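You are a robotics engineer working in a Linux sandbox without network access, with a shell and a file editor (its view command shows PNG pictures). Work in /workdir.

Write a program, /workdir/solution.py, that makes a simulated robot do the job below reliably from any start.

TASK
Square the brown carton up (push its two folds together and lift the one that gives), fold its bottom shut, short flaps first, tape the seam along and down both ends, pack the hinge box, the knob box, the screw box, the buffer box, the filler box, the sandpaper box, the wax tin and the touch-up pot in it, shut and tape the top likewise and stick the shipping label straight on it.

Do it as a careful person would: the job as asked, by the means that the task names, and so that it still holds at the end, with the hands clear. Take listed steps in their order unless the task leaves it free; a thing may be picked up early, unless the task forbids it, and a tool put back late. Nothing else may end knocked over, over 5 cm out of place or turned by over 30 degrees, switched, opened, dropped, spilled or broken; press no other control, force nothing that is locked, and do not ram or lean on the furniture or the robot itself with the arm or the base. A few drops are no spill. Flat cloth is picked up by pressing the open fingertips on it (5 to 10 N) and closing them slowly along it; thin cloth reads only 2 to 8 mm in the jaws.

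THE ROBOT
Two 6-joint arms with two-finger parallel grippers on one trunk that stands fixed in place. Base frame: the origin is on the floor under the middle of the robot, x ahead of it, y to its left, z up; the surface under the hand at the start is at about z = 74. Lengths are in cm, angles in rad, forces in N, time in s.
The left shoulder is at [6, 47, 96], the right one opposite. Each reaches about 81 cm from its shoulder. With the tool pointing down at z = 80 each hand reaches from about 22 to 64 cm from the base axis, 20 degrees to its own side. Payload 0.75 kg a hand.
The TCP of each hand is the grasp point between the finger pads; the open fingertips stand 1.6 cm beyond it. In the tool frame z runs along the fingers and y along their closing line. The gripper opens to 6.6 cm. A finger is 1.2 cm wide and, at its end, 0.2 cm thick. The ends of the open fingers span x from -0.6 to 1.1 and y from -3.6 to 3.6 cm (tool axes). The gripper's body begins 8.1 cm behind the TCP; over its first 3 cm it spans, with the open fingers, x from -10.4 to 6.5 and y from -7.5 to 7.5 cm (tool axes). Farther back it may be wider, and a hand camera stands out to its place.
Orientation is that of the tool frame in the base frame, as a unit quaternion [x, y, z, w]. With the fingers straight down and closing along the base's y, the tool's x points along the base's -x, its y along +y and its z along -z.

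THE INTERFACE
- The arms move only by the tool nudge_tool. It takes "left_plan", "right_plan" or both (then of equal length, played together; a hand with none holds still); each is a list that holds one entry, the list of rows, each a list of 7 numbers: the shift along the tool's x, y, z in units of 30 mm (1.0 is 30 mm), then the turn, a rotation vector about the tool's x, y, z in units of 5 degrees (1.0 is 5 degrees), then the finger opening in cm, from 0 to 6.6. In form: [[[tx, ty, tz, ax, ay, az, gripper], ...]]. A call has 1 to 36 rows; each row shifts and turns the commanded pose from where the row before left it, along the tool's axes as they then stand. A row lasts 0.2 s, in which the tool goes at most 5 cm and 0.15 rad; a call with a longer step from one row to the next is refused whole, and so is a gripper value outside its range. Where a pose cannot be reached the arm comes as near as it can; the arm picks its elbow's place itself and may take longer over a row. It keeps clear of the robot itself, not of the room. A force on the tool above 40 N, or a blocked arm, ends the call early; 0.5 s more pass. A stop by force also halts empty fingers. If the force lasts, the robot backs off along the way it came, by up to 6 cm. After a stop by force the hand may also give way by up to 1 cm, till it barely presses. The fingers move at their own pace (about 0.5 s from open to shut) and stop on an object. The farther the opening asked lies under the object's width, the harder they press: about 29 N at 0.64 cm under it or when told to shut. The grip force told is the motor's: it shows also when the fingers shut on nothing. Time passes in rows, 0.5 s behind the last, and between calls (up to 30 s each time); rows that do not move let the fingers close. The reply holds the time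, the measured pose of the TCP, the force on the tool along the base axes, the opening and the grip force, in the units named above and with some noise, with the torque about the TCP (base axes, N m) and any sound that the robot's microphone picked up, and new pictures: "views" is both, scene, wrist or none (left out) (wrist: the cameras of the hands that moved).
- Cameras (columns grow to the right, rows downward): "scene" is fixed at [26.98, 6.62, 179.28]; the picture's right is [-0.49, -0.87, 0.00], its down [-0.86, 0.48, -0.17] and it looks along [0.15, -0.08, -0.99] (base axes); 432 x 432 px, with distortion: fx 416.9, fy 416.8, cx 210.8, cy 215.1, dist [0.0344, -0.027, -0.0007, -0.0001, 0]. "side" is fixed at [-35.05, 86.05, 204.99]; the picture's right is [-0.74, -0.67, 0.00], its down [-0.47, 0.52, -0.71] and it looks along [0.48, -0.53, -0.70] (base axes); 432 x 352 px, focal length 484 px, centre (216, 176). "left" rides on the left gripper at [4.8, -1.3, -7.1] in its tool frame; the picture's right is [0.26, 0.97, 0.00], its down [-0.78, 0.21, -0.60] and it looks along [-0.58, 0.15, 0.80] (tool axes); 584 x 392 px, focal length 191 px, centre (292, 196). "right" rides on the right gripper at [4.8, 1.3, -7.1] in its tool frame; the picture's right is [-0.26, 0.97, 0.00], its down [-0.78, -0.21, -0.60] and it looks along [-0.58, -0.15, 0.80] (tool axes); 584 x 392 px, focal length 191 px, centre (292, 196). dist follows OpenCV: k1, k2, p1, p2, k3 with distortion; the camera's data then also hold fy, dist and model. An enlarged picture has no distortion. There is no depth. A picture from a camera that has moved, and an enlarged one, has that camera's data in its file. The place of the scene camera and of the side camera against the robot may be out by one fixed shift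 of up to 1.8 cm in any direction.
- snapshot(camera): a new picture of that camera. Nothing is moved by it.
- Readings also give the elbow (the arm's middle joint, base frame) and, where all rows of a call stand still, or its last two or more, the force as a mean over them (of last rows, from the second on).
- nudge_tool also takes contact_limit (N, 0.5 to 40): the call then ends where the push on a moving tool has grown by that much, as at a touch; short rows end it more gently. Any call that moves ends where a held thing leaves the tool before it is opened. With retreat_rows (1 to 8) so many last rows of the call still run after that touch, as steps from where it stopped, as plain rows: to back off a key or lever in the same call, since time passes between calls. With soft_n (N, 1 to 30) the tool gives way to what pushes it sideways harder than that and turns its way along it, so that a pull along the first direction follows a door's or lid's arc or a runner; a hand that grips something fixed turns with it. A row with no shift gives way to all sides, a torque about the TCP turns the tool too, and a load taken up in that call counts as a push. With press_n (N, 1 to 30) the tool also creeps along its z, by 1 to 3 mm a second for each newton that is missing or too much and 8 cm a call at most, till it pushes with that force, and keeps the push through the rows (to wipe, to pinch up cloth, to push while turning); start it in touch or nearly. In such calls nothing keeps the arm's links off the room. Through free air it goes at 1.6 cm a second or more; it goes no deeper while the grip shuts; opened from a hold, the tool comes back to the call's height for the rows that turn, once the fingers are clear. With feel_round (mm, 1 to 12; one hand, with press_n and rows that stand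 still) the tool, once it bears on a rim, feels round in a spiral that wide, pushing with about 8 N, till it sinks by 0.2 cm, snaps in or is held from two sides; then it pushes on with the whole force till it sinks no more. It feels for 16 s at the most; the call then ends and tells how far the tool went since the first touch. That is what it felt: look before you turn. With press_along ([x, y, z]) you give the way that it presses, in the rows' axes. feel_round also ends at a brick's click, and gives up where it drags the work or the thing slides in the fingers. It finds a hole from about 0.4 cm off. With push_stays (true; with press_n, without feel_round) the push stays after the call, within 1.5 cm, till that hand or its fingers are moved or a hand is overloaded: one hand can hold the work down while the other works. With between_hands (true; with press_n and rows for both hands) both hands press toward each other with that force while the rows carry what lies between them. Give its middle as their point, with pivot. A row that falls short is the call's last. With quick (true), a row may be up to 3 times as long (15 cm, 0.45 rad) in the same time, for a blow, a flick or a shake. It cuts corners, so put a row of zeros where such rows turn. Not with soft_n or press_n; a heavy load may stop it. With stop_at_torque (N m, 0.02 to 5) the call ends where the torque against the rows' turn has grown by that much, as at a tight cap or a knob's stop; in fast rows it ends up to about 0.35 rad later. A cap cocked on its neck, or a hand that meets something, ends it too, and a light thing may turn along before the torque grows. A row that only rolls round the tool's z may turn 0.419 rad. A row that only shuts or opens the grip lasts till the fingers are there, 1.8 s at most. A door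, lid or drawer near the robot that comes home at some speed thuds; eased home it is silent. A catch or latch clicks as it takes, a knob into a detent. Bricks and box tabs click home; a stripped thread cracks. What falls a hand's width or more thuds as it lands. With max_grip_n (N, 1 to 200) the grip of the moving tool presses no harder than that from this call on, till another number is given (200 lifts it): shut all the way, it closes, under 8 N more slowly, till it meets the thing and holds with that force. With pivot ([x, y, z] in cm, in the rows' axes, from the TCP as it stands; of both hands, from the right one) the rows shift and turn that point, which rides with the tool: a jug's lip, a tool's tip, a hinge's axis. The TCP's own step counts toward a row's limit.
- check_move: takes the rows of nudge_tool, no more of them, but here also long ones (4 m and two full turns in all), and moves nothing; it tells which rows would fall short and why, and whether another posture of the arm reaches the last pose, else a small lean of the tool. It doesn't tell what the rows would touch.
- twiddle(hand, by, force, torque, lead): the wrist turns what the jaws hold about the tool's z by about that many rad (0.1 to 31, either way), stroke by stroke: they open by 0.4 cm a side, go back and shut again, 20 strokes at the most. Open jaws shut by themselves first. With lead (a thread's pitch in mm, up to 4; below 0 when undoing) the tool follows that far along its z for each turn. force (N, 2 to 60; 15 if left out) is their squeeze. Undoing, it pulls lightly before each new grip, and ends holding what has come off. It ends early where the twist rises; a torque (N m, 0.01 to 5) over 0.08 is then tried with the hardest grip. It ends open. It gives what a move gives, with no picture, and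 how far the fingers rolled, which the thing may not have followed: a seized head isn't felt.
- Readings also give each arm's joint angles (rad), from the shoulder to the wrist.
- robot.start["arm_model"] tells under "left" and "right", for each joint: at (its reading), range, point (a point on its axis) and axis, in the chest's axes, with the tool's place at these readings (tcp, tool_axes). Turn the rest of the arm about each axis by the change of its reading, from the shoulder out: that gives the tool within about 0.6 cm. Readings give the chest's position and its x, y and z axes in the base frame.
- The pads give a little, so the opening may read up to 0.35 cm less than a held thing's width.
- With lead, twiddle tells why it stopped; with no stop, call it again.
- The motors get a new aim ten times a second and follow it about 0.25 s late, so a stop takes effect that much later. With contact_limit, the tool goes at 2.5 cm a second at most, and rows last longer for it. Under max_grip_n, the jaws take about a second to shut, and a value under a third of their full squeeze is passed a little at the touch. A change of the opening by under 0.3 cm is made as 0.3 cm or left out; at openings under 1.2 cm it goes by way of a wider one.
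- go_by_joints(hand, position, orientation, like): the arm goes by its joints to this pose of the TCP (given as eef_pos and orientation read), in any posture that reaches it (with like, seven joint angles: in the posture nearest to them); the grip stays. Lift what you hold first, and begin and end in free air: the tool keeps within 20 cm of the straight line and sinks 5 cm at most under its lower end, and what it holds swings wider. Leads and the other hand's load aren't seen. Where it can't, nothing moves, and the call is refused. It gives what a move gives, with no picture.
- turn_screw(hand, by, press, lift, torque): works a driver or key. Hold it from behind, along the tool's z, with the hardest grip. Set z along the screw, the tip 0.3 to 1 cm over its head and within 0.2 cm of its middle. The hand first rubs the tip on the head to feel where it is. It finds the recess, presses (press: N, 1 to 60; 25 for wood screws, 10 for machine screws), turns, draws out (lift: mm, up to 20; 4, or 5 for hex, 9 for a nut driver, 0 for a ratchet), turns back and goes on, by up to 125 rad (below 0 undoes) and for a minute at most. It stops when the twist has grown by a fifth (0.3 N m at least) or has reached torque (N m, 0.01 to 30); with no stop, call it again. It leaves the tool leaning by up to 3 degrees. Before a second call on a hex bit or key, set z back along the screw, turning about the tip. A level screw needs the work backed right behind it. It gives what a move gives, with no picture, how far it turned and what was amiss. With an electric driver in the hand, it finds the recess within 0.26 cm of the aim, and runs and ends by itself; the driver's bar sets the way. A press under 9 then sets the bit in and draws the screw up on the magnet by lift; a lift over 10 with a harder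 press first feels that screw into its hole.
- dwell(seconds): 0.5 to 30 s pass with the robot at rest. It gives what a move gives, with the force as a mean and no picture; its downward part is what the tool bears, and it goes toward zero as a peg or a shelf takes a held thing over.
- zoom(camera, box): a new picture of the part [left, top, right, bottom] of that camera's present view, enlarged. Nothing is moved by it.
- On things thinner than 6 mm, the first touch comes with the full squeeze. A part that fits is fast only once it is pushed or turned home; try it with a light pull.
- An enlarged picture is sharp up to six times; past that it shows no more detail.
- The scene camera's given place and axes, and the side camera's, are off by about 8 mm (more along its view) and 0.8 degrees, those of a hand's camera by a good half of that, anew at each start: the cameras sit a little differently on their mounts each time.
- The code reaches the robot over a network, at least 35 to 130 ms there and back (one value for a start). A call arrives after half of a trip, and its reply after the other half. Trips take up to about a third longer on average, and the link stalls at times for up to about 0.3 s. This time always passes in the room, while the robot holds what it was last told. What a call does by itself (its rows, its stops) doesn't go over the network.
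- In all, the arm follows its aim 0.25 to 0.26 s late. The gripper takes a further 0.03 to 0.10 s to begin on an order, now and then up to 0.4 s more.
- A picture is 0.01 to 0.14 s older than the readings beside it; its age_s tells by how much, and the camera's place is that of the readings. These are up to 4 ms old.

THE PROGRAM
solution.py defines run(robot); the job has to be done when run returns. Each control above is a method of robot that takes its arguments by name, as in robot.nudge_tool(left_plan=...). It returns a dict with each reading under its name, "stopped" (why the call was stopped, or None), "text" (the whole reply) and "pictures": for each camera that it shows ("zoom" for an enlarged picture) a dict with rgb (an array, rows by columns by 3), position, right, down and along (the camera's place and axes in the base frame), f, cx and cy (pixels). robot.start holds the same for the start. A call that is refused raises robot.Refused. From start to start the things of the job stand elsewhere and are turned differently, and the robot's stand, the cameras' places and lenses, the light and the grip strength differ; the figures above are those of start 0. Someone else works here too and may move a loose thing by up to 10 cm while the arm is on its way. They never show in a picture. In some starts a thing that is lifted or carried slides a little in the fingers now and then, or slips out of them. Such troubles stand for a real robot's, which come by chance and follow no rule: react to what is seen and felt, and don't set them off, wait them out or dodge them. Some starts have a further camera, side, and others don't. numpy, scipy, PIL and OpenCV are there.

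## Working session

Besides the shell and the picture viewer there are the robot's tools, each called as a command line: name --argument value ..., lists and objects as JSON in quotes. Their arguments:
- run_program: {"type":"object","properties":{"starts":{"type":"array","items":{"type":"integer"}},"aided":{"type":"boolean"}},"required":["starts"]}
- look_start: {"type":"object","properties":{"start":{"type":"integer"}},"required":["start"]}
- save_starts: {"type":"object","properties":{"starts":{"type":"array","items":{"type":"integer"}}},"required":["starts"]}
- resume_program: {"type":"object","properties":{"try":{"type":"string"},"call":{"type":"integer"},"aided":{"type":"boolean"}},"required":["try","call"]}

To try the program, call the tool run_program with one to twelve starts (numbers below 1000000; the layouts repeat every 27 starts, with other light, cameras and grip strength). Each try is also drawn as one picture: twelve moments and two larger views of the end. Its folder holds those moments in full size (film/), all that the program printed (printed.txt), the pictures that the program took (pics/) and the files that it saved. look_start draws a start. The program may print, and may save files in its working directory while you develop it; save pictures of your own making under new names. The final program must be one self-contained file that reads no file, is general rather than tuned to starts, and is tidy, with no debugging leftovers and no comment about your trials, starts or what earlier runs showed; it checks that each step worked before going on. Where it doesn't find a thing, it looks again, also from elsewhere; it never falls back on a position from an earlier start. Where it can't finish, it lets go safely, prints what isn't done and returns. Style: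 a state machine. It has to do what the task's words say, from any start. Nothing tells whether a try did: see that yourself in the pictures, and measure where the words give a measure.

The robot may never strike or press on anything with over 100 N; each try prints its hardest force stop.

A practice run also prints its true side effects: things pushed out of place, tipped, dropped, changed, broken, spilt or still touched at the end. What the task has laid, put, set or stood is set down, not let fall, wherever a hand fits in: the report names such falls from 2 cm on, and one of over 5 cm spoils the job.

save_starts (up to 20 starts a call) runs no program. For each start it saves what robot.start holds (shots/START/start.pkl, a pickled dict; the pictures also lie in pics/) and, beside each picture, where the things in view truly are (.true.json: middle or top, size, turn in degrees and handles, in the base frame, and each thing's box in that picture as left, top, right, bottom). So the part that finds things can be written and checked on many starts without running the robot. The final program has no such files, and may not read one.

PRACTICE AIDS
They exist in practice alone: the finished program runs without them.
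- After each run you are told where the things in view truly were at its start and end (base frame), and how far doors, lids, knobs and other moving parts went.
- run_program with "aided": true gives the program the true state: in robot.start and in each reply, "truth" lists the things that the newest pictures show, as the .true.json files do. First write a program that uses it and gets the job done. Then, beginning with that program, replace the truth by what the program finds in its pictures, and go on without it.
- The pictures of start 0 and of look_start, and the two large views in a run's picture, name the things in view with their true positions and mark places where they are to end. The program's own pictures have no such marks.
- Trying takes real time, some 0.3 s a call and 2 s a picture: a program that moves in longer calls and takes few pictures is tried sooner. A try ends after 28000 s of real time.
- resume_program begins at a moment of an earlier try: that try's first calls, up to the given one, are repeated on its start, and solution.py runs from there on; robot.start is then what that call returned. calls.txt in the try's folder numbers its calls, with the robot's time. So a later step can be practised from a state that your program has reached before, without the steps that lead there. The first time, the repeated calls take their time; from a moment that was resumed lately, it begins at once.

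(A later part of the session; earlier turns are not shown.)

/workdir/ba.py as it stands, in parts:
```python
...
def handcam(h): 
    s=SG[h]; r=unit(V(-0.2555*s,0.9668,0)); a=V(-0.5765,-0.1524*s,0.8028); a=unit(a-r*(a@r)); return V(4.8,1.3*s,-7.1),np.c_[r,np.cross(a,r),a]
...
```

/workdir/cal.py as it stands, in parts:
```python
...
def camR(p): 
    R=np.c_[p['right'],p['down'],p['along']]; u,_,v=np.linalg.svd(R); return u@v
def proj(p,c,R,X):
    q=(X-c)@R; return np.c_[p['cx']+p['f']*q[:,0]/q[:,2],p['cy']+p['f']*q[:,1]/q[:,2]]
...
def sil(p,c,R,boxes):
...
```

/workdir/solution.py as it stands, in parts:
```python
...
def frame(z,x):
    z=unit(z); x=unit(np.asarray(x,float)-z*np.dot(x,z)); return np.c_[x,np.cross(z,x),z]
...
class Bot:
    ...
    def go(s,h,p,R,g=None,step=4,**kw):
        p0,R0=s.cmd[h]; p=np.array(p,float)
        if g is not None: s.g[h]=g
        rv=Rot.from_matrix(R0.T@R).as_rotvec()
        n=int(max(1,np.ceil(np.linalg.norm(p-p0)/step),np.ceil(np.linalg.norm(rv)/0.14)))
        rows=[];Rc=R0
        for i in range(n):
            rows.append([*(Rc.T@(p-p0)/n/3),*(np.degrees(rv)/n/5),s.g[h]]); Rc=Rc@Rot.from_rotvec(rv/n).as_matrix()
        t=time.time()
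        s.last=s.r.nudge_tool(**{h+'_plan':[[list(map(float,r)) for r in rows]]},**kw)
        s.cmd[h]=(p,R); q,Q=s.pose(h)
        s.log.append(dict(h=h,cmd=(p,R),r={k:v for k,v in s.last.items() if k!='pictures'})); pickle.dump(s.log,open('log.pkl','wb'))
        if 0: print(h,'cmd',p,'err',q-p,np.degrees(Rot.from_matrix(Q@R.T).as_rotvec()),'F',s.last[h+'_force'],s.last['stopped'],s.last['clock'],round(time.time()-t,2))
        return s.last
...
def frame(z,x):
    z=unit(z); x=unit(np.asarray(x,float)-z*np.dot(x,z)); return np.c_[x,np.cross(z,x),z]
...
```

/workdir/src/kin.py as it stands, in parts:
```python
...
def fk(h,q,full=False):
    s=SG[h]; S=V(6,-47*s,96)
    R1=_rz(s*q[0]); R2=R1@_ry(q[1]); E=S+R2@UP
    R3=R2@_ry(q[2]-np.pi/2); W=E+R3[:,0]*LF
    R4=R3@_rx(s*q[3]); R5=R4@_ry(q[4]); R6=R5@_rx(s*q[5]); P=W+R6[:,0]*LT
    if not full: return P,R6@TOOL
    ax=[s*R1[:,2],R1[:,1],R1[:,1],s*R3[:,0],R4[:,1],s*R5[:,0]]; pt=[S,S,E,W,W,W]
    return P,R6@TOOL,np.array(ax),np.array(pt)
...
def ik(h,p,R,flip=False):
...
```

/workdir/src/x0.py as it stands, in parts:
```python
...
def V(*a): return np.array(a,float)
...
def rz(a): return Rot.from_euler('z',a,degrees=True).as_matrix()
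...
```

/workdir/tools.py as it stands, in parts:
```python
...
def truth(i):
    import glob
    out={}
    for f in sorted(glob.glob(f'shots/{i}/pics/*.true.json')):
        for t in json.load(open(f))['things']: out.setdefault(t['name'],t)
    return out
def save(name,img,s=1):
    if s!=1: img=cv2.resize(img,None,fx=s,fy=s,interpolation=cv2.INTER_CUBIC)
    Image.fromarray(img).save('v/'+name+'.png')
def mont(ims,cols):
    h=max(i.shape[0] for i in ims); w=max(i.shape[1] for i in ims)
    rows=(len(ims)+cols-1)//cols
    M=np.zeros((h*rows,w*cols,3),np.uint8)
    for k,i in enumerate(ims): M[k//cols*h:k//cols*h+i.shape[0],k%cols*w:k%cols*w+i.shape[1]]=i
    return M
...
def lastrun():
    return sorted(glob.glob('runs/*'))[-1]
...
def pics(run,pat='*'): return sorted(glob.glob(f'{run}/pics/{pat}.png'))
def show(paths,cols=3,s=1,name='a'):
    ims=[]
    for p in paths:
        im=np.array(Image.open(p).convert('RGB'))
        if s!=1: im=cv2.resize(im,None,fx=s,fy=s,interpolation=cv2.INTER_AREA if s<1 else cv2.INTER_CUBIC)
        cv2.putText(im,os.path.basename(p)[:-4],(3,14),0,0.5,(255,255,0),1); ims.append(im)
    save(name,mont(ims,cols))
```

run_program --starts '[4]'

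```text
start 4: the program ran to its end; ended at 9 s after 7 calls; force stops 0; side effects: none; picture: runs/009_start4/film.png
truly, at the start (base frame, cm): brown carton middle [35.8, -15.6, 74.2], turned -90.0 degrees; hinge box middle [34.7, 16.6, 75.8], turned 121.0 degrees; brown carton inside top [31.3, -15.6, 82.8], turned -90.0 degrees; knob box middle [33.5, 3.8, 76.0], turned -55.0 degrees; screw box middle [57.4, -5.9, 75.4], turned -35.0 degrees; buffer box middle [39.5, 24.7, 75.1], turned -2.0 degrees; filler box middle [57.6, -20.7, 75.1], turned 94.0 degrees; sandpaper box middle [48.0, 22.0, 75.2], turned 88.0 degrees; wax tin middle [46.1, 8.0, 75.3], turned -178.0 degrees; touch-up pot middle [54.6, 13.8, 76.0], turned -63.0 degrees; shipping label middle [70.9, -40.3, 81.5], turned -99.0 degrees; end rail middle [39.0, 32.5, 84.3], turned -90.0 degrees; middle rail middle [45.5, 32.5, 84.3], turned -90.0 degrees; brown carton left wall middle [35.8, -12.1, 74.9], turned to 2.0 degrees (shut 90.0, open 0.0); pin hinge middle [30.5, 29.7, 76.0], turned -90.0 degrees; brown carton left bottom flap middle [26.8, -12.1, 74.9], turned to 0.0 degrees (shut 90.0, open 0.0)
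truly, at the end (base frame, cm): brown carton middle [35.8, -15.6, 74.2], turned -90.0 degrees; hinge box middle [34.7, 16.6, 75.8], turned 121.0 degrees; brown carton inside top [31.3, -15.6, 82.8], turned -90.0 degrees; knob box middle [33.5, 3.8, 76.0], turned -55.0 degrees; screw box middle [57.4, -5.9, 75.4], turned -35.0 degrees; buffer box middle [39.5, 24.7, 75.1], turned -2.0 degrees; filler box middle [57.6, -20.7, 75.1], turned 94.0 degrees; sandpaper box middle [48.0, 22.0, 75.2], turned 88.0 degrees; wax tin middle [46.1, 8.0, 75.3], turned -178.0 degrees; touch-up pot middle [54.6, 13.8, 76.0], turned -63.0 degrees; shipping label middle [70.9, -40.3, 81.5], turned -99.0 degrees; brown carton back wall middle [35.8, -32.6, 75.2], turned to 178.0 degrees (shut 90.0, open 0.0); brown carton back top flap middle [45.2, -32.6, 75.2], turned to 0.0 degrees (shut 90.0, open 0.0); brown carton right wall middle [35.8, -36.1, 74.5], turned to 2.0 degrees (shut 90.0, open 0.0); brown carton right top flap middle [44.8, -36.1, 74.5], turned to -0.0 degrees (shut 90.0, open 0.0); brown carton back bottom flap middle [26.4, -32.6, 75.2], turned to 0.0 degrees (shut 90.0, open 0.0)
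truly, parts that move: brown carton left wall turns from 90 (shut) to 0 (open) degrees: 2 at the start, 2 to 2 on the way, 2 at the end; brown carton left bottom flap turns from 90 (shut) to 0 (open) degrees: 0 at the start, 0 to 0 on the way, 0 at the end; brown carton back wall turns from 90 (shut) to 0 (open) degrees: 178 at the start, 178 to 178 on the way, 178 at the end; brown carton back top flap turns from 90 (shut) to 0 (open) degrees: 0 at the start, 0 to 0 on the way, 0 at the end; brown carton right top flap turns from 90 (shut) to 0 (open) degrees: -0 at the start, -0 to -0 on the way, -0 at the end; brown carton right wall turns from 90 (shut) to 0 (open) degrees: 2 at the start, 2 to 2 on the way, 2 at the end; brown carton back bottom flap turns from 90 (shut) to 0 (open) degrees: 0 at the start, 0 to 0 on the way, 0 at the end
```

```bash
cd /workdir; cat > rect.py <<'E'
from ba import *
def plane(p,c,R,o,ex,ey,xr,yr,s=25,grid=2):
    X,Y=np.meshgrid(np.arange(xr[0],xr[1],1/s),np.arange(yr[0],yr[1],1/s))
    P=o+X.reshape(-1,1)*ex+Y.reshape(-1,1)*ey; u=(proj(p,c,R,P)-.5).reshape(*X.shape,2).astype(np.float32)
    I=cv2.remap(p['rgb'],u[...,0],u[...,1],cv2.INTER_CUBIC); J=I.copy()
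    if grid:
      for x in range(int(np.ceil(xr[0]/grid))*grid,int(xr[1]),grid):
        k=int((x-xr[0])*s); cv2.line(J,(k,0),(k,9999),(0,255,255),1); cv2.putText(I,str(x),(k+2,12),0,.4,(255,255,0),1)
      for y in range(int(np.ceil(yr[0]/grid))*grid,int(yr[1]),grid):
        k=int((y-yr[0])*s); cv2.line(J,(0,k),(9999,k),(0,255,255),1); cv2.putText(I,str(y),(2,k-2),0,.4,(255,255,0),1)
    return cv2.addWeighted(I,.75,J,.25,0)
E
python3 -c "
from rect import *
o=pickle.load(open(lastrun()+'/sil.pkl','rb')); ims=[]
for k,(P,R,p) in enumerate(o):
    p['rgb']=(255*(p['rgb']/255.)**.6).astype(np.uint8)
    ims.append(plane(p,p['position'],camR(p),P,R[:,1] if k<2 else R[:,0],R[:,2],(-13,13),(-26,4),22))
save('a',mont(ims,3))
# gun
C,R,x,qs=pickle.load(open('runs/007_start2/ba.pkl','rb')); o=x[12:]
def true(p):
    c0,r0=handcam('right'); Q=camR(p)@r0.T; P=p['position']-Q@c0; q=ik('right',P,Q)[0]; P,Q=fk('right',q+np.radians(o[:6]))
    return P+Q@(c0+o[6:9]),Q@Rot.from_rotvec(np.radians(o[9:12])).as_matrix()@r0
ims=[]; G=rz(10)
for f,z in(('006_start2/pics/002_right',79.4),('005_start2/pics/014_right',79.4),('005_start2/pics/014_right',77.5),('006_start2/pics/006_zoom',79.4)):
    p=pic('runs/'+f+'.png'); ims.append(plane(p,*true(p),V(44.9,-46.1,z),G[:,0],-G[:,1],(-18,18),(-8,8),24))
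save('b',mont(ims,2))
"
```

```text
(no output)
```

View /workdir/v/a.png

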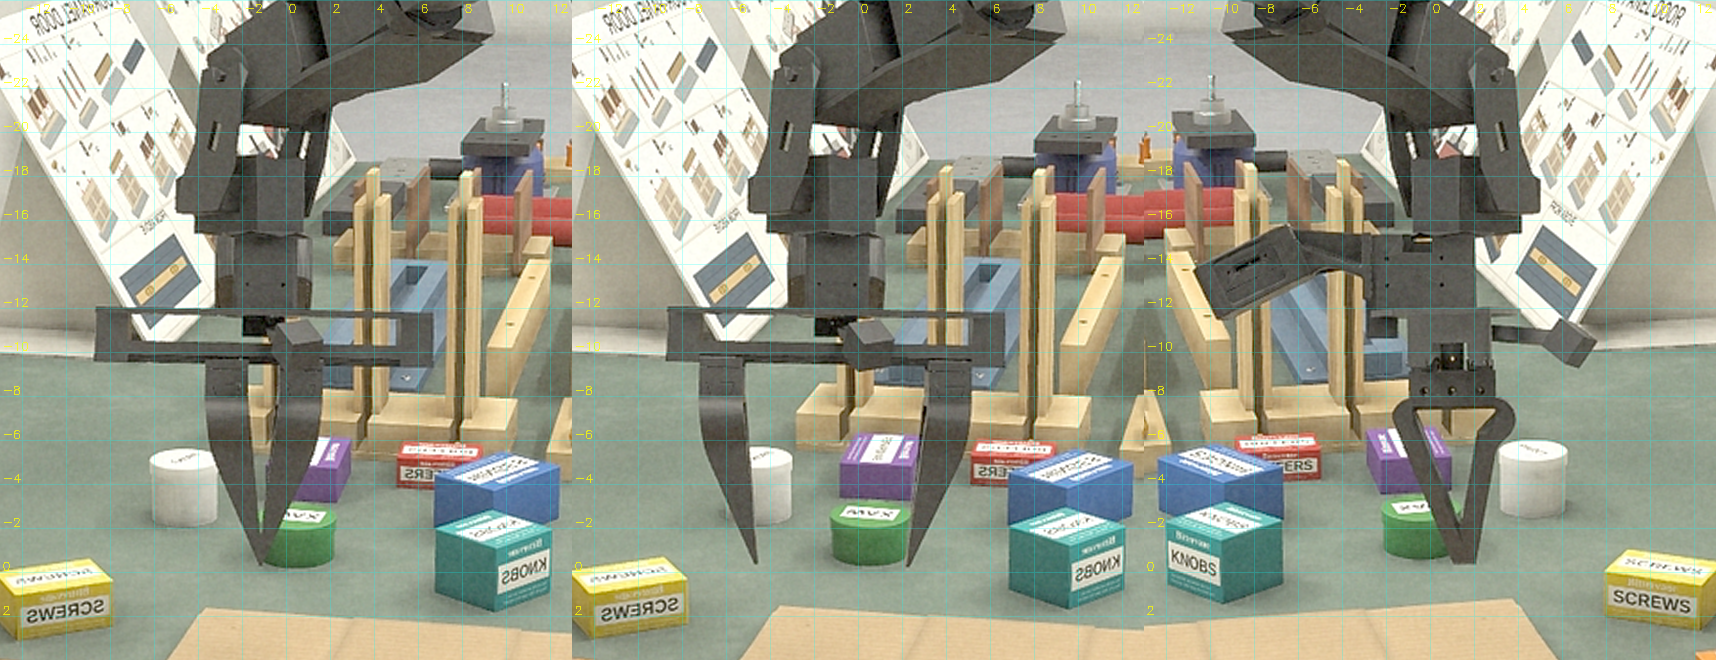

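View /workdir/v/b.png

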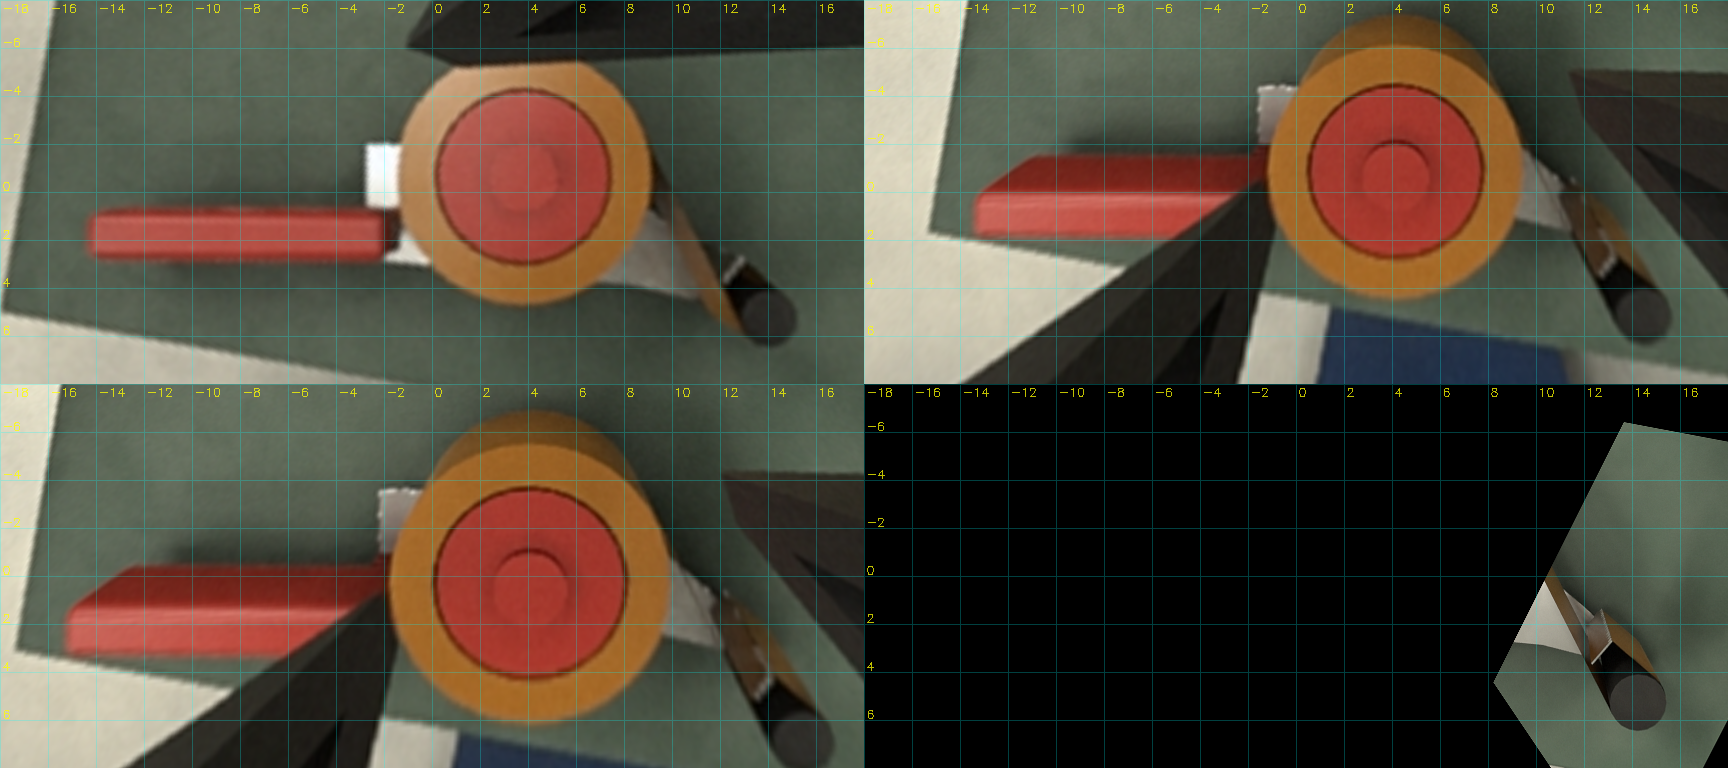

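```bash
cd /workdir; mkdir -p exp; cat > src/a_base.py <<'E'
"""Square up, tape, pack, seal and label the brown carton. Lengths in cm, base frame."""
import re

import cv2
import numpy as np
from scipy.ndimage import map_coordinates
from scipy.spatial.transform import Rotation

LEFT, RIGHT = "left", "right"
SIDE = {LEFT: -1, RIGHT: 1}
TABLE = 74.0
TIP = 1.6
OPEN = 6.6


class Trouble(Exception):
    """A step that could not be done or did not work."""


# ---------------------------------------------------------------- geometry

def vec(*values):
    return np.array(values, float)


EX, EY, EZ = np.eye(3)


def unit(v):
    return np.asarray(v, float) / np.linalg.norm(v)


def turn(axis, degrees):
    return cv2.Rodrigues(unit(axis) * np.radians(degrees))[0]


def rx(degrees):
    c, s = np.cos(np.radians(degrees)), np.sin(np.radians(degrees))
    return np.array([[1, 0, 0], [0, c, -s], [0, s, c]])


def ry(degrees):
    c, s = np.cos(np.radians(degrees)), np.sin(np.radians(degrees))
    return np.array([[c, 0, s], [0, 1, 0], [-s, 0, c]])


def rz(degrees):
    c, s = np.cos(np.radians(degrees)), np.sin(np.radians(degrees))
    return np.array([[c, -s, 0], [s, c, 0], [0, 0, 1]])


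def sind(degrees):
    return np.sin(np.radians(degrees))


def cosd(degrees):
    return np.cos(np.radians(degrees))


def heading(v):
    return np.degrees(np.arctan2(v[1], v[0]))


def wrap(degrees, period=360):
    return (degrees + period / 2) % period - period / 2


def rotvec(R):
    return Rotation.from_matrix(R).as_rotvec()


def from_rotvec(v):
    return cv2.Rodrigues(np.array(v, float))[0]


def axes(z, x):
    """The rotation with this z axis whose x axis is nearest to x."""
    z = unit(z)
    x = unit(np.asarray(x, float) - z * np.dot(x, z))
    return np.c_[x, np.cross(z, x), z]


DOWN = axes(-EZ, -EX)


class Pose:
    def __init__(self, p=(0, 0, 0), R=np.eye(3)):
        self.p, self.R = np.array(p, float), np.array(R, float)

    def __matmul__(self, other):
        if isinstance(other, Pose):
            return Pose(self.p + self.R @ other.p, self.R @ other.R)
        return np.asarray(other, float) @ self.R.T + self.p

    def __add__(self, shift):
        return Pose(self.p + shift, self.R)

    def inv(self):
        return Pose(-self.R.T @ self.p, self.R.T)

    def ahead(self, cm):
        return self + self.R[:, 2] * cm

    def toward(self, other, part):
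        return Pose(self.p + (other.p - self.p) * part, self.R @ from_rotvec(rotvec(self.R.T @ other.R) * part))

    def gap(self, other):
        """Distance in cm and angle in degrees to the other pose."""
        cosine = np.clip((np.trace(self.R.T @ other.R) - 1) / 2, -1, 1)
        return np.linalg.norm(self.p - other.p), np.degrees(np.arccos(cosine))


def tip_at(point, R):
    """The tool pose that has its fingertips at the point."""
    return Pose(point, R).ahead(-TIP)


def on_table(x, y, yaw):
    return Pose((x, y, TABLE), rz(yaw))


# ---------------------------------------------------------------- kinematics (joint angles in degrees)

UPPER_ARM = vec(6, 0, 30)
FOREARM, HAND = 30.0, 20.0
JOINT_LOW = vec(-175, -104, 2, -175, -105, -175)
JOINT_HIGH = vec(175, 70, 178, 175, 126, 175)
FLANGE = np.array([[0, 0, 1], [0, 1, 0], [-1, 0, 0.0]])


def shoulder(hand):
    return vec(6, -47 * SIDE[hand], 96)


def chain(hand, q):
    """Elbow, wrist and tool pose at these joint angles."""
    s = SIDE[hand]
    upper = rz(s * q[0]) @ ry(q[1])
    fore = upper @ ry(q[2] - 90)
    elbow = shoulder(hand) + upper @ UPPER_ARM
    wrist = elbow + fore[:, 0] * FOREARM
    last = fore @ rx(s * q[3]) @ ry(q[4]) @ rx(s * q[5])
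    return elbow, wrist, Pose(wrist + last[:, 0] * HAND, last @ FLANGE)


def forward(hand, q):
    return chain(hand, q)[2]


def postures(hand, pose):
    """Both wrist postures for a tool pose, and how many cm of stretch the arm has to spare."""
    s = SIDE[hand]
    w = pose.p - pose.R[:, 2] * HAND - shoulder(hand)
    d, upper = np.linalg.norm(w), np.linalg.norm(UPPER_ARM)
    bend = np.arctan2(UPPER_ARM[0], UPPER_ARM[2])
    lift = np.arccos(np.clip((upper ** 2 + d * d - FOREARM ** 2) / (2 * upper * d), -1, 1))
    fold = np.arccos(np.clip((d * d - upper ** 2 - FOREARM ** 2) / (2 * upper * FOREARM), -1, 1))
    arm = np.degrees([s * np.arctan2(w[1], w[0]), np.arctan2(np.hypot(w[0], w[1]), w[2]) - lift - bend, fold + bend])
    M = (rz(s * arm[0]) @ ry(arm[1] + arm[2] - 90)).T @ pose.R @ FLANGE.T
    found = [np.r_[arm, np.degrees([s * np.arctan2(f * M[1, 0], -f * M[2, 0]), f * np.arccos(np.clip(M[0, 0], -1, 1)),
                                    s * np.arctan2(f * M[0, 1], f * M[0, 2])])] for f in (1, -1)]
    return found, upper + FOREARM - d


def inverse(hand, pose, near):
    """The joint angles for a tool pose that continue from `near`."""
    found = [near + wrap(q - near) for q in postures(hand, pose)[0]]
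    return min(found, key=lambda q: np.abs(q - near).sum())


def slack(q):
    """Degrees left to the nearest joint limit, the stretched elbow counting as one."""
    return min((q - JOINT_LOW).min(), (JOINT_HIGH - q).min(), q[2] - 28)


def lag(hand, q, way):
    """How far the joints rest from their command after moving in the directions `way`."""
    elbow, wrist, _ = chain(hand, q)
    reach = np.linalg.norm((wrist - shoulder(hand))[:2])
    sag = vec(0, np.clip(0.055 * (reach - 40), -0.3, 1.1), 0.1, 0, 0, 0)
    friction = vec(0.2, np.clip(1.0 + 0.022 * (reach - 39), 0.6, 1.4), 0.65, 0.2, 0.3, 0.25)
    return sag - way * friction


# ---------------------------------------------------------------- motion

class Arm:
    """One arm: its calibration, where it is and what it has been told."""

    def __init__(self, hand, reading):
        self.hand = hand
        self.offsets = np.zeros(6)
        self.mount = Pose()
        self.way = np.zeros(6)
        self.bias = np.zeros(6)
        self.read(reading)
        self.grip = min(OPEN, self.opening)
        self.command = self.reported
        self.aim = self.joints.copy()

    def read(self, reading):
        name = self.hand + "_"
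        self.joints = np.degrees(np.array(reading[name + "joint angles"])[[0, 1, 3, 4, 5, 6]])
        self.reported = Pose(reading[name + "eef_pos"], Rotation.from_quat(reading[name + "orientation"]).as_matrix())
        self.opening = reading[name + "opening"]
        self.force = np.array(reading[name + "force"])

    @property
    def q(self):
        return self.joints + self.offsets

    @property
    def pose(self):
        """Where the tool truly is."""
        return forward(self.hand, self.q)

    @property
    def goal(self):
        """Where the tool was last sent."""
        return forward(self.hand, self.aim + self.offsets)

    @property
    def tip(self):
        return self.pose.ahead(TIP).p

    def commands(self, path):
        """Tool commands that lead the joints along a path of true joint angles, in spite of friction."""
        poses = []
        for q in path:
            q = q - self.offsets
            self.way = np.clip(self.way + (q - self.aim) / 0.15, -1, 1)
            self.aim = q
            poses.append(forward(self.hand, q - lag(self.hand, q, self.way) - self.bias))
        return poses


class Motion:
    """Moves one or both hands along paths of true tool poses."""

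    def __init__(self, robot):
        self.robot = robot
        self.reply = robot.start
        self.arms = {hand: Arm(hand, robot.start) for hand in SIDE}

    def take(self, reply):
        self.reply = reply
        for arm in self.arms.values():
            arm.read(reply)
        return reply

    def play(self, commands, **options):
        """Sends tool commands row by row; returns why the robot stopped, or None."""
        rows = {hand: [] for hand in commands}
        ends = {hand: [self.arms[hand].command] for hand in commands}
        for step in zip(*commands.values()):
            gaps = [ends[hand][-1].gap(pose) for hand, pose in zip(commands, step)]
            parts = int(max(max(cm / 4.8, angle / 8.3) for cm, angle in gaps)) + 1
            for hand, pose in zip(commands, step):
                first = ends[hand][-1]
                for k in range(1, parts + 1):
                    ends[hand].append(first.toward(pose, k / parts))
                    change = ends[hand][-2].inv() @ ends[hand][-1]
                    rows[hand].append([*(change.p / 3), *(np.degrees(rotvec(change.R)) / 5), self.arms[hand].grip])
        count = len(next(iter(rows.values())))
        size = -(-count // -(-count // 36))
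        for first in range(0, count, size):
            plans = {hand + "_plan": [np.array(rows[hand][first:first + size]).tolist()] for hand in rows}
            stopped = self.take(self.robot.nudge_tool(**plans, **options))["stopped"]
            if stopped:
                self.resume(stopped, {hand: poses[first:first + size + 1] for hand, poses in ends.items()})
                return stopped
        for hand in commands:
            self.arms[hand].command = ends[hand][-1]
        return None

    def resume(self, why, ends):
        """Finds where the commands stand after a stop."""
        row = re.search(r"row (\d+)", why)
        for hand, poses in ends.items():
            arm = self.arms[hand]
            arm.command = arm.reported
            if row and "row's line" in why:
                k = min(int(row.group(1)), len(poses) - 1)
                way = poses[k].p - poses[k - 1].p
                if np.linalg.norm(way) > 0.02:
                    arm.command = poses[k] + unit(way) * (unit(way) @ (arm.reported.p - poses[k].p))
            arm.aim = arm.joints.copy()

    def trace(self, paths, **options):
        """Follows paths of true joint angles, one row for each entry."""
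        return self.play({hand: self.arms[hand].commands(path) for hand, path in paths.items()}, **options)

    def move(self, speed=3.0, spin=7.0, **options):
        """Goes straight through the tool poses given as left= and right=, at `speed` cm a row."""
        legs = {hand: options.pop(hand) for hand in SIDE if hand in options}
        legs = {hand: [self.arms[hand].goal] + ([way] if isinstance(way, Pose) else list(way))
                for hand, way in legs.items()}
        paths = {hand: [self.arms[hand].aim + self.arms[hand].offsets] for hand in legs}
        for k in range(max(map(len, legs.values())) - 1):
            pairs = {hand: (way[min(k, len(way) - 1)], way[min(k + 1, len(way) - 1)]) for hand, way in legs.items()}
            gaps = [a.gap(b) for a, b in pairs.values()]
            count = max(1, int(np.ceil(max(max(cm / speed, angle / spin) for cm, angle in gaps) - 1e-3)))
            for hand, (a, b) in pairs.items():
                for i in range(1, count + 1):
                    paths[hand].append(inverse(hand, a.toward(b, i / count), paths[hand][-1]))
        return self.trace({hand: path[1:] for hand, path in paths.items()}, **options)

    def swing(self, **options):
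        """Goes by the joints to the true joint angles given as left= and right=."""
        goals = {hand: options.pop(hand) for hand in SIDE if hand in options}
        starts = {hand: self.arms[hand].aim + self.arms[hand].offsets for hand in goals}
        count = max(int(np.max(np.abs(goals[hand] - starts[hand]) / vec(4, 4, 5, 7, 7, 8))) + 1 for hand in goals)
        return self.trace({hand: np.linspace(starts[hand], goals[hand], count + 1)[1:] for hand in goals}, **options)

    def settle(self, *hands, within=0.2, tries=3):
        """In free air: takes out what is left between each tool and its goal."""
        for _ in range(tries):
            commands = {}
            for hand in hands:
                arm = self.arms[hand]
                cm, angle = arm.pose.gap(arm.goal)
                if cm > within or angle > 5 * within:
                    error = arm.joints - arm.aim
                    arm.bias = np.clip(arm.bias + error, -5, 5)
                    arm.way = np.where(np.abs(error) > 0.12, -np.sign(error), arm.way)
                    commands[hand] = arm.commands([arm.aim + arm.offsets] * 2)
            if not commands:
                return
            self.play(commands)

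    def jaws(self, rows=3, **options):
        """Sets the finger openings given as left= and right=."""
        hands = [hand for hand in SIDE if hand in options]
        for hand in hands:
            self.arms[hand].grip = options.pop(hand)
        return self.play({hand: [self.arms[hand].command] * rows for hand in hands}, **options)
E
cat > src/dev.py <<'E'


# ---- development helpers
import pickle, time, os
np.set_printoptions(precision=2,suppress=True,linewidth=200)
LOG=open('log.txt','w',buffering=1)
def say(*a): print(*a,file=LOG)
CAL={2:(vec(-0.74,-0.03,0.66,2.06,-1.1,0.43),vec(0.83,1.08,-0.31,-3.9,-0.82,3.78))}
class Rec:
    def __init__(s,robot):
        s.r=robot; s.start=robot.start; s.Refused=robot.Refused; s.n=0; s.truth={}; s.calls=[]; s.see(robot.start)
    def see(s,r):
        for t in r.get('truth') or []: s.truth[t['name']]=dict(t,n=s.n)
    def __getattr__(s,name):
        f=getattr(s.r,name)
        def g(**k):
            r=f(**k); s.n+=1; s.see(r); return r
        return g
class DevMotion(Motion):
    def play(s,commands,**o):
        r=super().play(commands,**o)
        t=''
        for h in commands:
            a=s.arms[h]; t+=' %s tip %s err %s F %s g %.2f'%(h[0],np.round(a.tip,1),np.round(a.pose.p-a.goal.p,1),np.round(a.force).astype(int),a.opening)
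            s.robot.calls.append(dict(n=s.robot.n,h=h,q=a.joints,qc=inverse(h,a.command,a.joints),aim=a.aim,way=a.way.copy(),F=a.force,g=a.opening,stop=r,bias=a.bias.copy()))
        extra=[l for l in s.reply['text'].split('\n') if not re.match(r'(left|right)[_ ]|chest|clock|stops so',l)]
        say(s.robot.n,s.reply['clock'],re.sub(r'\[ +','[',re.sub(' +',' ',t)),*extra)
        s.dump(); return r
    def dump(s):
        with open('state.pkl','ab') as f: pickle.dump((s.robot.n,{h:dict(vars(a)) for h,a in s.arms.items()},getattr(s,'extra',None)),f)
        pickle.dump(s.robot.calls,open('calls.pkl','wb'))
class _U(pickle.Unpickler):
    def find_class(s,m,n): return globals()[n] if n in globals() and not m.startswith('numpy') else super().find_class(m,n)
def restore(m,run,n):
    f=open('/workdir/runs/%s/state.pkl'%run,'rb'); best=None
    try:
        while 1:
            e=_U(f).load()
            if e[0]<=n: best=e
    except EOFError: pass
    for h,d in best[1].items(): vars(m.arms[h]).update(d)
    m.robot.n=n; m.extra=best[2]
def angles(m):
    t=m.robot.truth; n=m.robot.n
    say('   ',' | '.join('%s %.0f'%(k.replace('brown carton ',''),v['now']) for k,v in sorted(t.items()) if 'now' in v and v['n']==n),
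        *['%s %s yaw %s tilt %s'%(k,t[k]['centre'],t[k]['yaw'],t[k]['tilt']) for k in('brown carton','red tape gun') if k in t and t[k]['n']==n])
def look(m,P=None,half=25,cam='scene'):
    if P is None: r=m.robot.snapshot(camera=cam)
    else:
        sc=m.sc[cam]; q=np.array(P)-sc['position']; d=q@sc['along']; u=sc['cx']+sc['f']*(q@sc['right'])/d; v=sc['cy']+sc['f']*(q@sc['down'])/d; w=sc['f']*half/d
        H,W=sc['rgb'].shape[:2]; w=min(w,H/2); u=np.clip(u,w,W-w); v=np.clip(v,w,H-w)
        r=m.robot.zoom(camera=cam,box=[int(u-w),int(v-w),int(u+w),int(v+w)])
    angles(m); return r
def begin(robot,start,run=None,n=0):
    m=DevMotion(Rec(robot)); m.sc=pickle.load(open('/workdir/shots/%d/start.pkl'%start,'rb'))['pictures']
    if run: restore(m,run,n)
    else:
        for h,o in zip((LEFT,RIGHT),CAL[start]): m.arms[h].offsets=o
    return m,m.arms[LEFT],m.arms[RIGHT]
E
cat > mk.sh <<'E'
#!/bin/bash
cat src/[a-c]_*.py src/dev.py "$@" > solution.py; python3 -m py_compile solution.py
E
chmod +x mk.sh
cat > res.py <<'E'
from tools import *
r=max(glob.glob('runs/*'),key=os.path.getmtime) if len(sys.argv)<5 else 'runs/'+sys.argv[4]
print(r); print(open(r+'/log.txt').read())
ps=[p for p in pics(r,sys.argv[3] if len(sys.argv)>3 else '*') if '/000_' not in p]
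if ps: show(ps,int(sys.argv[1]) if len(sys.argv)>1 else 4,float(sys.argv[2]) if len(sys.argv)>2 else 1)
E
cat > exp/e1.py <<'E'
def run(robot):
    m,L,R=begin(robot,2)
    K=on_table(41,-3.5,0); c=K@vec(0,-6,8)
    RL=K.R@rx(-28)@DOWN; RR=K.R@rx(15)@DOWN
    L.grip=R.grip=0
    A=K@vec(2,12,.3); B=K@vec(0,-12,.3); C=K@vec(0,-29,.4)
    m.move(left=tip_at(A+vec(0,1.2,12),RL),right=tip_at(C+vec(0,-1.5,12),RR),speed=4)
    m.move(left=tip_at(A+vec(0,1.2,3),RL),right=tip_at(C+vec(0,-1.5,3),RR))
    m.settle(LEFT,RIGHT)
    m.move(left=tip_at(A+vec(0,1.2,0),RL),right=tip_at(C+vec(0,-1.5,0),RR),speed=1)
    look(m,c,32)
    m.move(left=tip_at(A+vec(0,0,0),RL),right=tip_at(C+vec(0,.6,0),RR),speed=.5)
    look(m,c,32)
    def arc(a,r=16.4): return tip_at(B+K.R@vec(0,-r*cosd(a),r*sind(a)),K.R@rx(15+a*.45)@DOWN)
    for a0,a1 in((0,15),(15,45),(45,70)):
        m.move(right=[arc(a) for a in np.arange(a0+3,a1+1,3)],speed=1.5)
        look(m,c,32)
E
./mk.sh exp/e1.py
```

```text
(no output)
```

run_program --starts '[2]' --aided true

```text
start 2: the program crashed; ended at 2 s after 1 calls; force stops 0; side effects: none; picture: runs/010_start2/film.png
truly, at the start (base frame, cm): brown carton middle [41.0, -3.5, 74.2], turned -90.0 degrees; hinge box middle [37.1, 13.9, 75.8], turned -92.0 degrees; brown carton inside top [36.5, -3.5, 82.8], turned -90.0 degrees; knob box middle [27.5, 25.7, 76.0], turned 158.0 degrees; screw box middle [65.2, 21.4, 75.4], turned -83.0 degrees; buffer box middle [35.7, 29.5, 75.1], turned -169.0 degrees; filler box middle [52.3, 16.1, 75.1], turned -78.0 degrees; sandpaper box middle [47.8, 30.5, 75.2], turned -45.0 degrees; wax tin middle [61.5, -5.5, 75.3], turned -15.0 degrees; touch-up pot middle [36.5, 22.1, 76.0], turned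 -11.0 degrees; shipping label middle [65.5, -28.0, 81.5], turned -90.0 degrees; brown carton back bottom flap middle [31.6, -20.5, 75.2], turned to 0.0 degrees (shut 90.0, open 0.0); brown carton front bottom flap middle [31.6, -3.5, 74.2], turned to 0.0 degrees (shut 90.0, open 0.0); end rail middle [39.0, 42.5, 84.3], turned -90.0 degrees; brown carton left bottom flap middle [32.0, 0.0, 74.9], turned to 0.0 degrees (shut 90.0, open 0.0); brown carton back wall middle [41.0, -20.5, 75.2], turned to 178.0 degrees (shut 90.0, open 0.0)
truly, at the end (base frame, cm): brown carton middle [41.0, -3.5, 74.2], turned -90.0 degrees; hinge box middle [37.1, 13.9, 75.8], turned -92.0 degrees; brown carton inside top [36.5, -3.5, 82.8], turned -90.0 degrees; knob box middle [27.5, 25.7, 76.0], turned 158.0 degrees; screw box middle [65.2, 21.4, 75.4], turned -83.0 degrees; buffer box middle [35.7, 29.5, 75.1], turned -169.0 degrees; filler box middle [52.3, 16.1, 75.1], turned -78.0 degrees; sandpaper box middle [47.8, 30.5, 75.2], turned -45.0 degrees; wax tin middle [61.5, -5.5, 75.3], turned -15.0 degrees; touch-up pot middle [36.5, 22.1, 76.0], turned -11.0 degrees; shipping label middle [65.5, -28.0, 81.5], turned -90.0 degrees; brown carton right wall middle [41.0, -24.0, 74.5], turned to 2.0 degrees (shut 90.0, open 0.0); brown carton left wall middle [41.0, 0.0, 74.9], turned to 2.0 degrees (shut 90.0, open 0.0); red tape gun middle [44.9, -46.1, 76.9], turned 10.0 degrees; brown carton left top flap middle [50.0, 0.0, 74.9], turned to 0.0 degrees (shut 90.0, open 0.0); brown carton back wall middle [41.0, -20.5, 75.2], turned to 178.0 degrees (shut 90.0, open 0.0)
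truly, parts that move: brown carton back bottom flap turns from 90 (shut) to 0 (open) degrees: 0 at the start, 0 to 0 on the way, 0 at the end; brown carton front bottom flap turns from 90 (shut) to 0 (open) degrees: 0 at the start, 0 to 0 on the way, 0 at the end; brown carton left bottom flap turns from 90 (shut) to 0 (open) degrees: 0 at the start, 0 to 0 on the way, 0 at the end; brown carton back wall turns from 90 (shut) to 0 (open) degrees: 178 at the start, 178 to 178 on the way, 178 at the end; brown carton right wall turns from 90 (shut) to 0 (open) degrees: 2 at the start, 2 to 2 on the way, 2 at the end; brown carton left wall turns from 90 (shut) to 0 (open) degrees: 2 at the start, 2 to 2 on the way, 2 at the end; brown carton left top flap turns from 90 (shut) to 0 (open) degrees: 0 at the start, 0 to 0 on the way, 0 at the end
Traceback (most recent call last):
  File "solution.py", line 402, in run
    m.move(left=tip_at(A+vec(0,1.2,12),RL),right=tip_at(C+vec(0,-1.5,12),RR),speed=4)
    ~~~~~~^^^^^^^^^^^^^^^^^^^^^^^^^^^^^^^^^^^^^^^^^^^^^^^^^^^^^^^^^^^^^^^^^^^^^^^^^^^
  File "solution.py", line 306, in move
    return self.trace({hand: path[1:] for hand, path in paths.items()}, **options)
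           ~~~~~~~~~~^^^^^^^^^^^^^^^^^^^^^^^^^^^^^^^^^^^^^^^^^^^^^^^^^^^^^^^^^^^^^
  File "solution.py", line 291, in trace
    return self.play({hand: self.arms[hand].commands(path) for hand, path in paths.items()}, **options)
           ~~~~~~~~~^^^^^^^^^^^^^^^^^^^^^^^^^^^^^^^^^^^^^^^^^^^^^^^^^^^^^^^^^^^^^^^^^^^^^^^^^^^^^^^^^^^
  File "solution.py", line 364, in play
    s.dump(); return r
    ~~~~~~^^
  File "solution.py", line 366, in dump
    with open('state.pkl','ab') as f: pickle.dump((s.robot.n,{h:dict(vars(a)) for h,a in s.arms.items()},getattr(s,'extra',None)),f)
                                      ~~~~~~~~~~~^^^^^^^^^^^^^^^^^^^^^^^^^^^^^^^^^^^^^^^^^^^^^^^^^^^^^^^^^^^^^^^^^^^^^^^^^^^^^^^^^^^
_pickle.PicklingError: Can't pickle <class '<run_path>.Pose'>: import of module '<run_path>' failed
```

```bash
cd /workdir; python3 res.py 3
```

```text
runs/010_start2
1 2.2  l tip [42.8 9.8 86. ] err [-0.1 0.1 -0.3] F [0 0 2] g 0.00 r tip [40.6 -33.9 85.9] err [-0.4 0.1 -0.5] F [2 1 3] g 0.00
```

View /workdir/v/a.png

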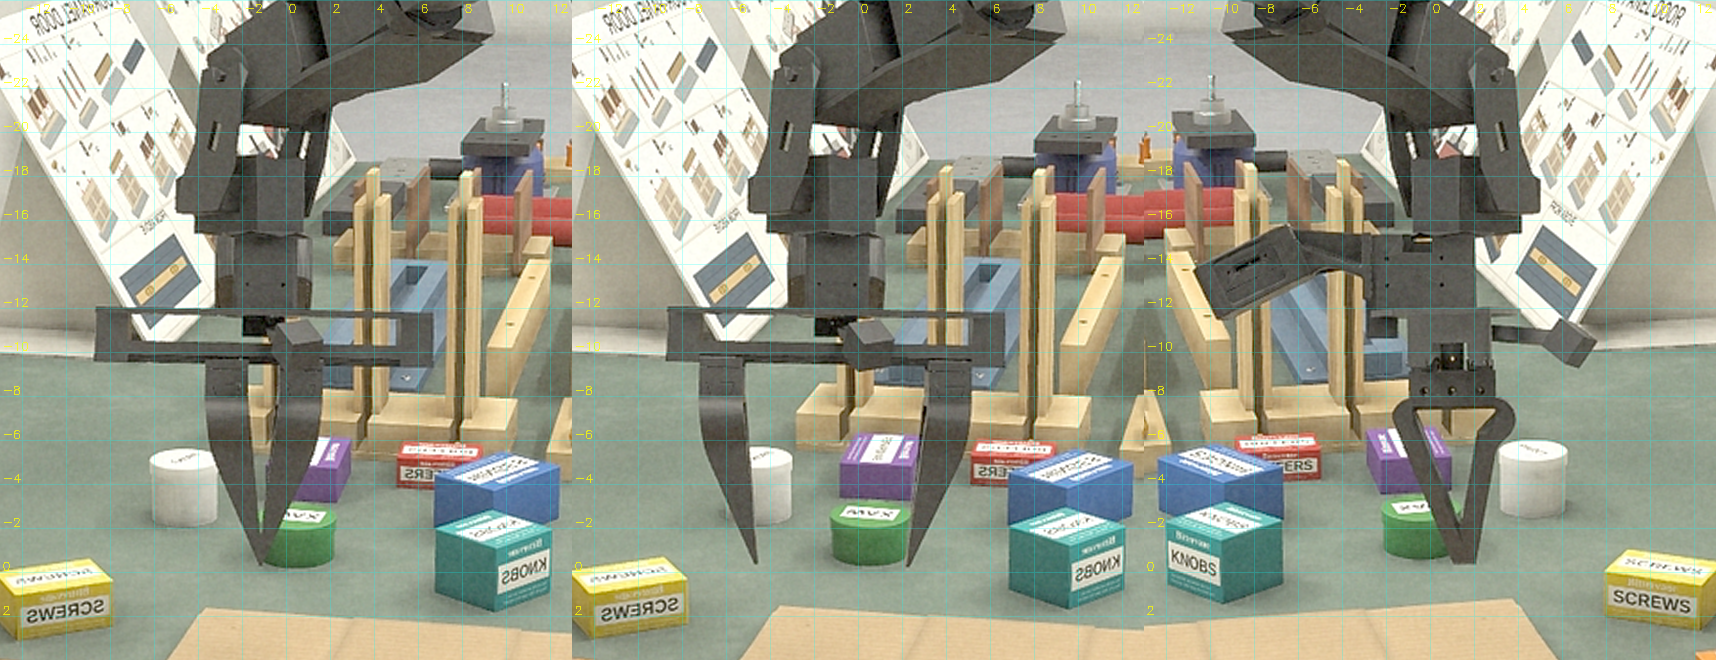

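```bash
cd /workdir; python3 - <<'E'
s=open('src/dev.py').read()
s=s.replace("np.set_printoptions","import sys,types\n_mod=types.ModuleType('devmod'); sys.modules['devmod']=_mod\nfor _k,_v in list(globals().items()):\n    if isinstance(_v,type) and _v.__module__==__name__: _v.__module__='devmod'; setattr(_mod,_k,_v)\nnp.set_printoptions",1)
open('src/dev.py','w').write(s)
s=open('res.py').read()
s=s.replace("print(r);","os.path.exists('v/a.png') and os.remove('v/a.png'); print(r);")
open('res.py','w').write(s)
E
./mk.sh exp/e1.py
```

```text
(no output)
```

run_program --starts '[2]' --aided true

```text
start 2: the program ran to its end; ended at 17 s after 15 calls; force stops 0; side effects: none; picture: runs/011_start2/film.png
truly, at the start (base frame, cm): brown carton middle [41.0, -3.5, 74.2], turned -90.0 degrees; hinge box middle [37.1, 13.9, 75.8], turned -92.0 degrees; brown carton inside top [36.5, -3.5, 82.8], turned -90.0 degrees; knob box middle [27.5, 25.7, 76.0], turned 158.0 degrees; screw box middle [65.2, 21.4, 75.4], turned -83.0 degrees; buffer box middle [35.7, 29.5, 75.1], turned -169.0 degrees; filler box middle [52.3, 16.1, 75.1], turned -78.0 degrees; sandpaper box middle [47.8, 30.5, 75.2], turned -45.0 degrees; wax tin middle [61.5, -5.5, 75.3], turned -15.0 degrees; touch-up pot middle [36.5, 22.1, 76.0], turned -11.0 degrees; shipping label middle [65.5, -28.0, 81.5], turned -90.0 degrees; brown carton back bottom flap middle [31.6, -20.5, 75.2], turned to 0.0 degrees (shut 90.0, open 0.0); brown carton front bottom flap middle [31.6, -3.5, 74.2], turned to 0.0 degrees (shut 90.0, open 0.0); end rail middle [39.0, 42.5, 84.3], turned -90.0 degrees; brown carton left bottom flap middle [32.0, 0.0, 74.9], turned to 0.0 degrees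 (shut 90.0, open 0.0); brown carton back wall middle [41.0, -20.5, 75.2], turned to 178.0 degrees (shut 90.0, open 0.0)
truly, at the end (base frame, cm): brown carton middle [41.0, -3.1, 74.2], turned -90.0 degrees; hinge box middle [37.1, 13.9, 75.8], turned -92.0 degrees; brown carton inside top [36.6, -3.1, 82.8], turned -90.0 degrees; knob box middle [27.5, 25.7, 76.0], turned 158.0 degrees; screw box middle [65.2, 21.4, 75.4], turned -83.0 degrees; buffer box middle [35.7, 29.5, 75.1], turned -169.0 degrees; filler box middle [52.3, 16.1, 75.1], turned -78.0 degrees; sandpaper box middle [47.8, 30.5, 75.2], turned -45.0 degrees; wax tin middle [61.5, -5.5, 75.3], turned -15.0 degrees; touch-up pot middle [36.5, 22.1, 76.0], turned -11.0 degrees; shipping label middle [65.5, -28.0, 81.5], turned -90.0 degrees; brown carton left wall middle [41.0, 0.4, 74.9], turned to 2.0 degrees (shut 90.0, open 0.0); brown carton left top flap middle [50.0, 0.4, 74.9], turned to 0.0 degrees (shut 90.0, open 0.0); brown carton front top flap middle [50.4, -3.1, 74.2], turned to 0.0 degrees (shut 90.0, open 0.0); brown carton left bottom flap middle [32.0, 0.4, 74.9], turned to 0.0 degrees (shut 90.0, open 0.0); brown carton back wall middle [41.0, -20.1, 75.2], turned to 178.0 degrees (shut 90.0, open 0.0)
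truly, parts that move: brown carton back bottom flap turns from 90 (shut) to 0 (open) degrees: 0 at the start, 0 to 0 on the way, 0 at the end; brown carton front bottom flap turns from 90 (shut) to 0 (open) degrees: 0 at the start, 0 to 0 on the way, 0 at the end; brown carton left bottom flap turns from 90 (shut) to 0 (open) degrees: 0 at the start, 0 to 0 on the way, 0 at the end; brown carton back wall turns from 90 (shut) to 0 (open) degrees: 178 at the start, 178 to 178 on the way, 178 at the end; brown carton right wall turns from 90 (shut) to 0 (open) degrees: 2 at the start, 2 to 2 on the way, 2 at the end; brown carton left wall turns from 90 (shut) to 0 (open) degrees: 2 at the start, 2 to 2 on the way, 2 at the end; brown carton left top flap turns from 90 (shut) to 0 (open) degrees: 0 at the start, 0 to 0 on the way, 0 at the end; brown carton right bottom flap turns from 90 (shut) to 0 (open) degrees: -0 at the start, -0 to -0 on the way, -0 at the end
```

```bash
cd /workdir; python3 res.py 3
```

```text
runs/011_start2
1 2.2  l tip [42.8 9.8 86. ] err [-0.1 0.1 -0.3] F [0 0 2] g 0.00 r tip [40.6 -33.9 85.9] err [-0.4 0.1 -0.5] F [2 1 3] g 0.00
2 3.6  l tip [43. 9.9 76.9] err [-0. 0.2 -0.4] F [2 0 3] g 0.00 r tip [40.5 -33.8 77. ] err [-0.5 0.2 -0.4] F [1 -1 2] g 0.00
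3 4.7  l tip [42.9 9.3 77.7] err [-0.1 -0.4 0.4] F [1 0 -4] g 0.00 r tip [41.3 -33.9 77.4] err [0.3 0.1 0. ] F [0 1 -4] g 0.00
4 5.7  l tip [42.9 9.8 77. ] err [-0.1 0.1 -0.3] F [1 -1 2] g 0.00 r tip [40.7 -34. 77.3] err [-0.3 -0. -0.1] F [6 2 -4] g 0.00
5 6.8  l tip [43.2 9.7 77.3] err [0.2 -0. 0.1] F [-6 4 1] g 0.00 r tip [41.6 -33.9 77.7] err [0.5 0.1 0.3] F [-1 0 -3] g 0.00
6 8.0  l tip [43.5 9.6 74.5] err [0.5 -0.1 0.2] F [-6 4 2] g 0.00 r tip [41.3 -33.9 74.6] err [0.3 0.1 0.2] F [-4 -1 4] g 0.00
    back wall 178 | left top flap 0 | left wall 2 | right wall 2 brown carton [41.0, -3.5, 74.2] yaw -90.0 tilt 0 red tape gun [44.9, -46.1, 76.9] yaw 10.0 tilt 0
8 9.9  l tip [43.4 8.4 74.6] err [0.4 -0.1 0.3] F [-4 4 2] g 0.00 r tip [41.6 -31.6 74.8] err [0.5 0.2 0.4] F [-5 -2 3] g 0.00
    back wall 178 | left top flap 0 | left wall 2 | right top flap -0 | right wall 2 brown carton [41.0, -3.1, 74.2] yaw -90.0 tilt 0
10 11.7  r tip [40.9 -31.4 78.5] err [-0.1 -0. -0. ] F [4 2 -4] g 0.00
    back wall 178 | left top flap 0 | left wall 2 | right bottom flap -0 | right wall 2 brown carton [41.0, -3.1, 74.2] yaw -90.0 tilt 0
12 14.6  r tip [41.2 -27. 86.1] err [0.2 0.1 0.2] F [1 -1 -5] g 0.00
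    front top flap 0 | left bottom flap 0 | left top flap 0 | left wall 2 | right wall 2 brown carton [41.0, -3.1, 74.2] yaw -90.0 tilt 0
14 17.0  r tip [41. -21.2 90. ] err [0. 0.2 0.4] F [-6 -2 1] g 0.00
    back wall 178 | front top flap 0 | left bottom flap 0 | left top flap 0 | left wall 2 brown carton [41.0, -3.1, 74.2] yaw -90.0 tilt 0
```

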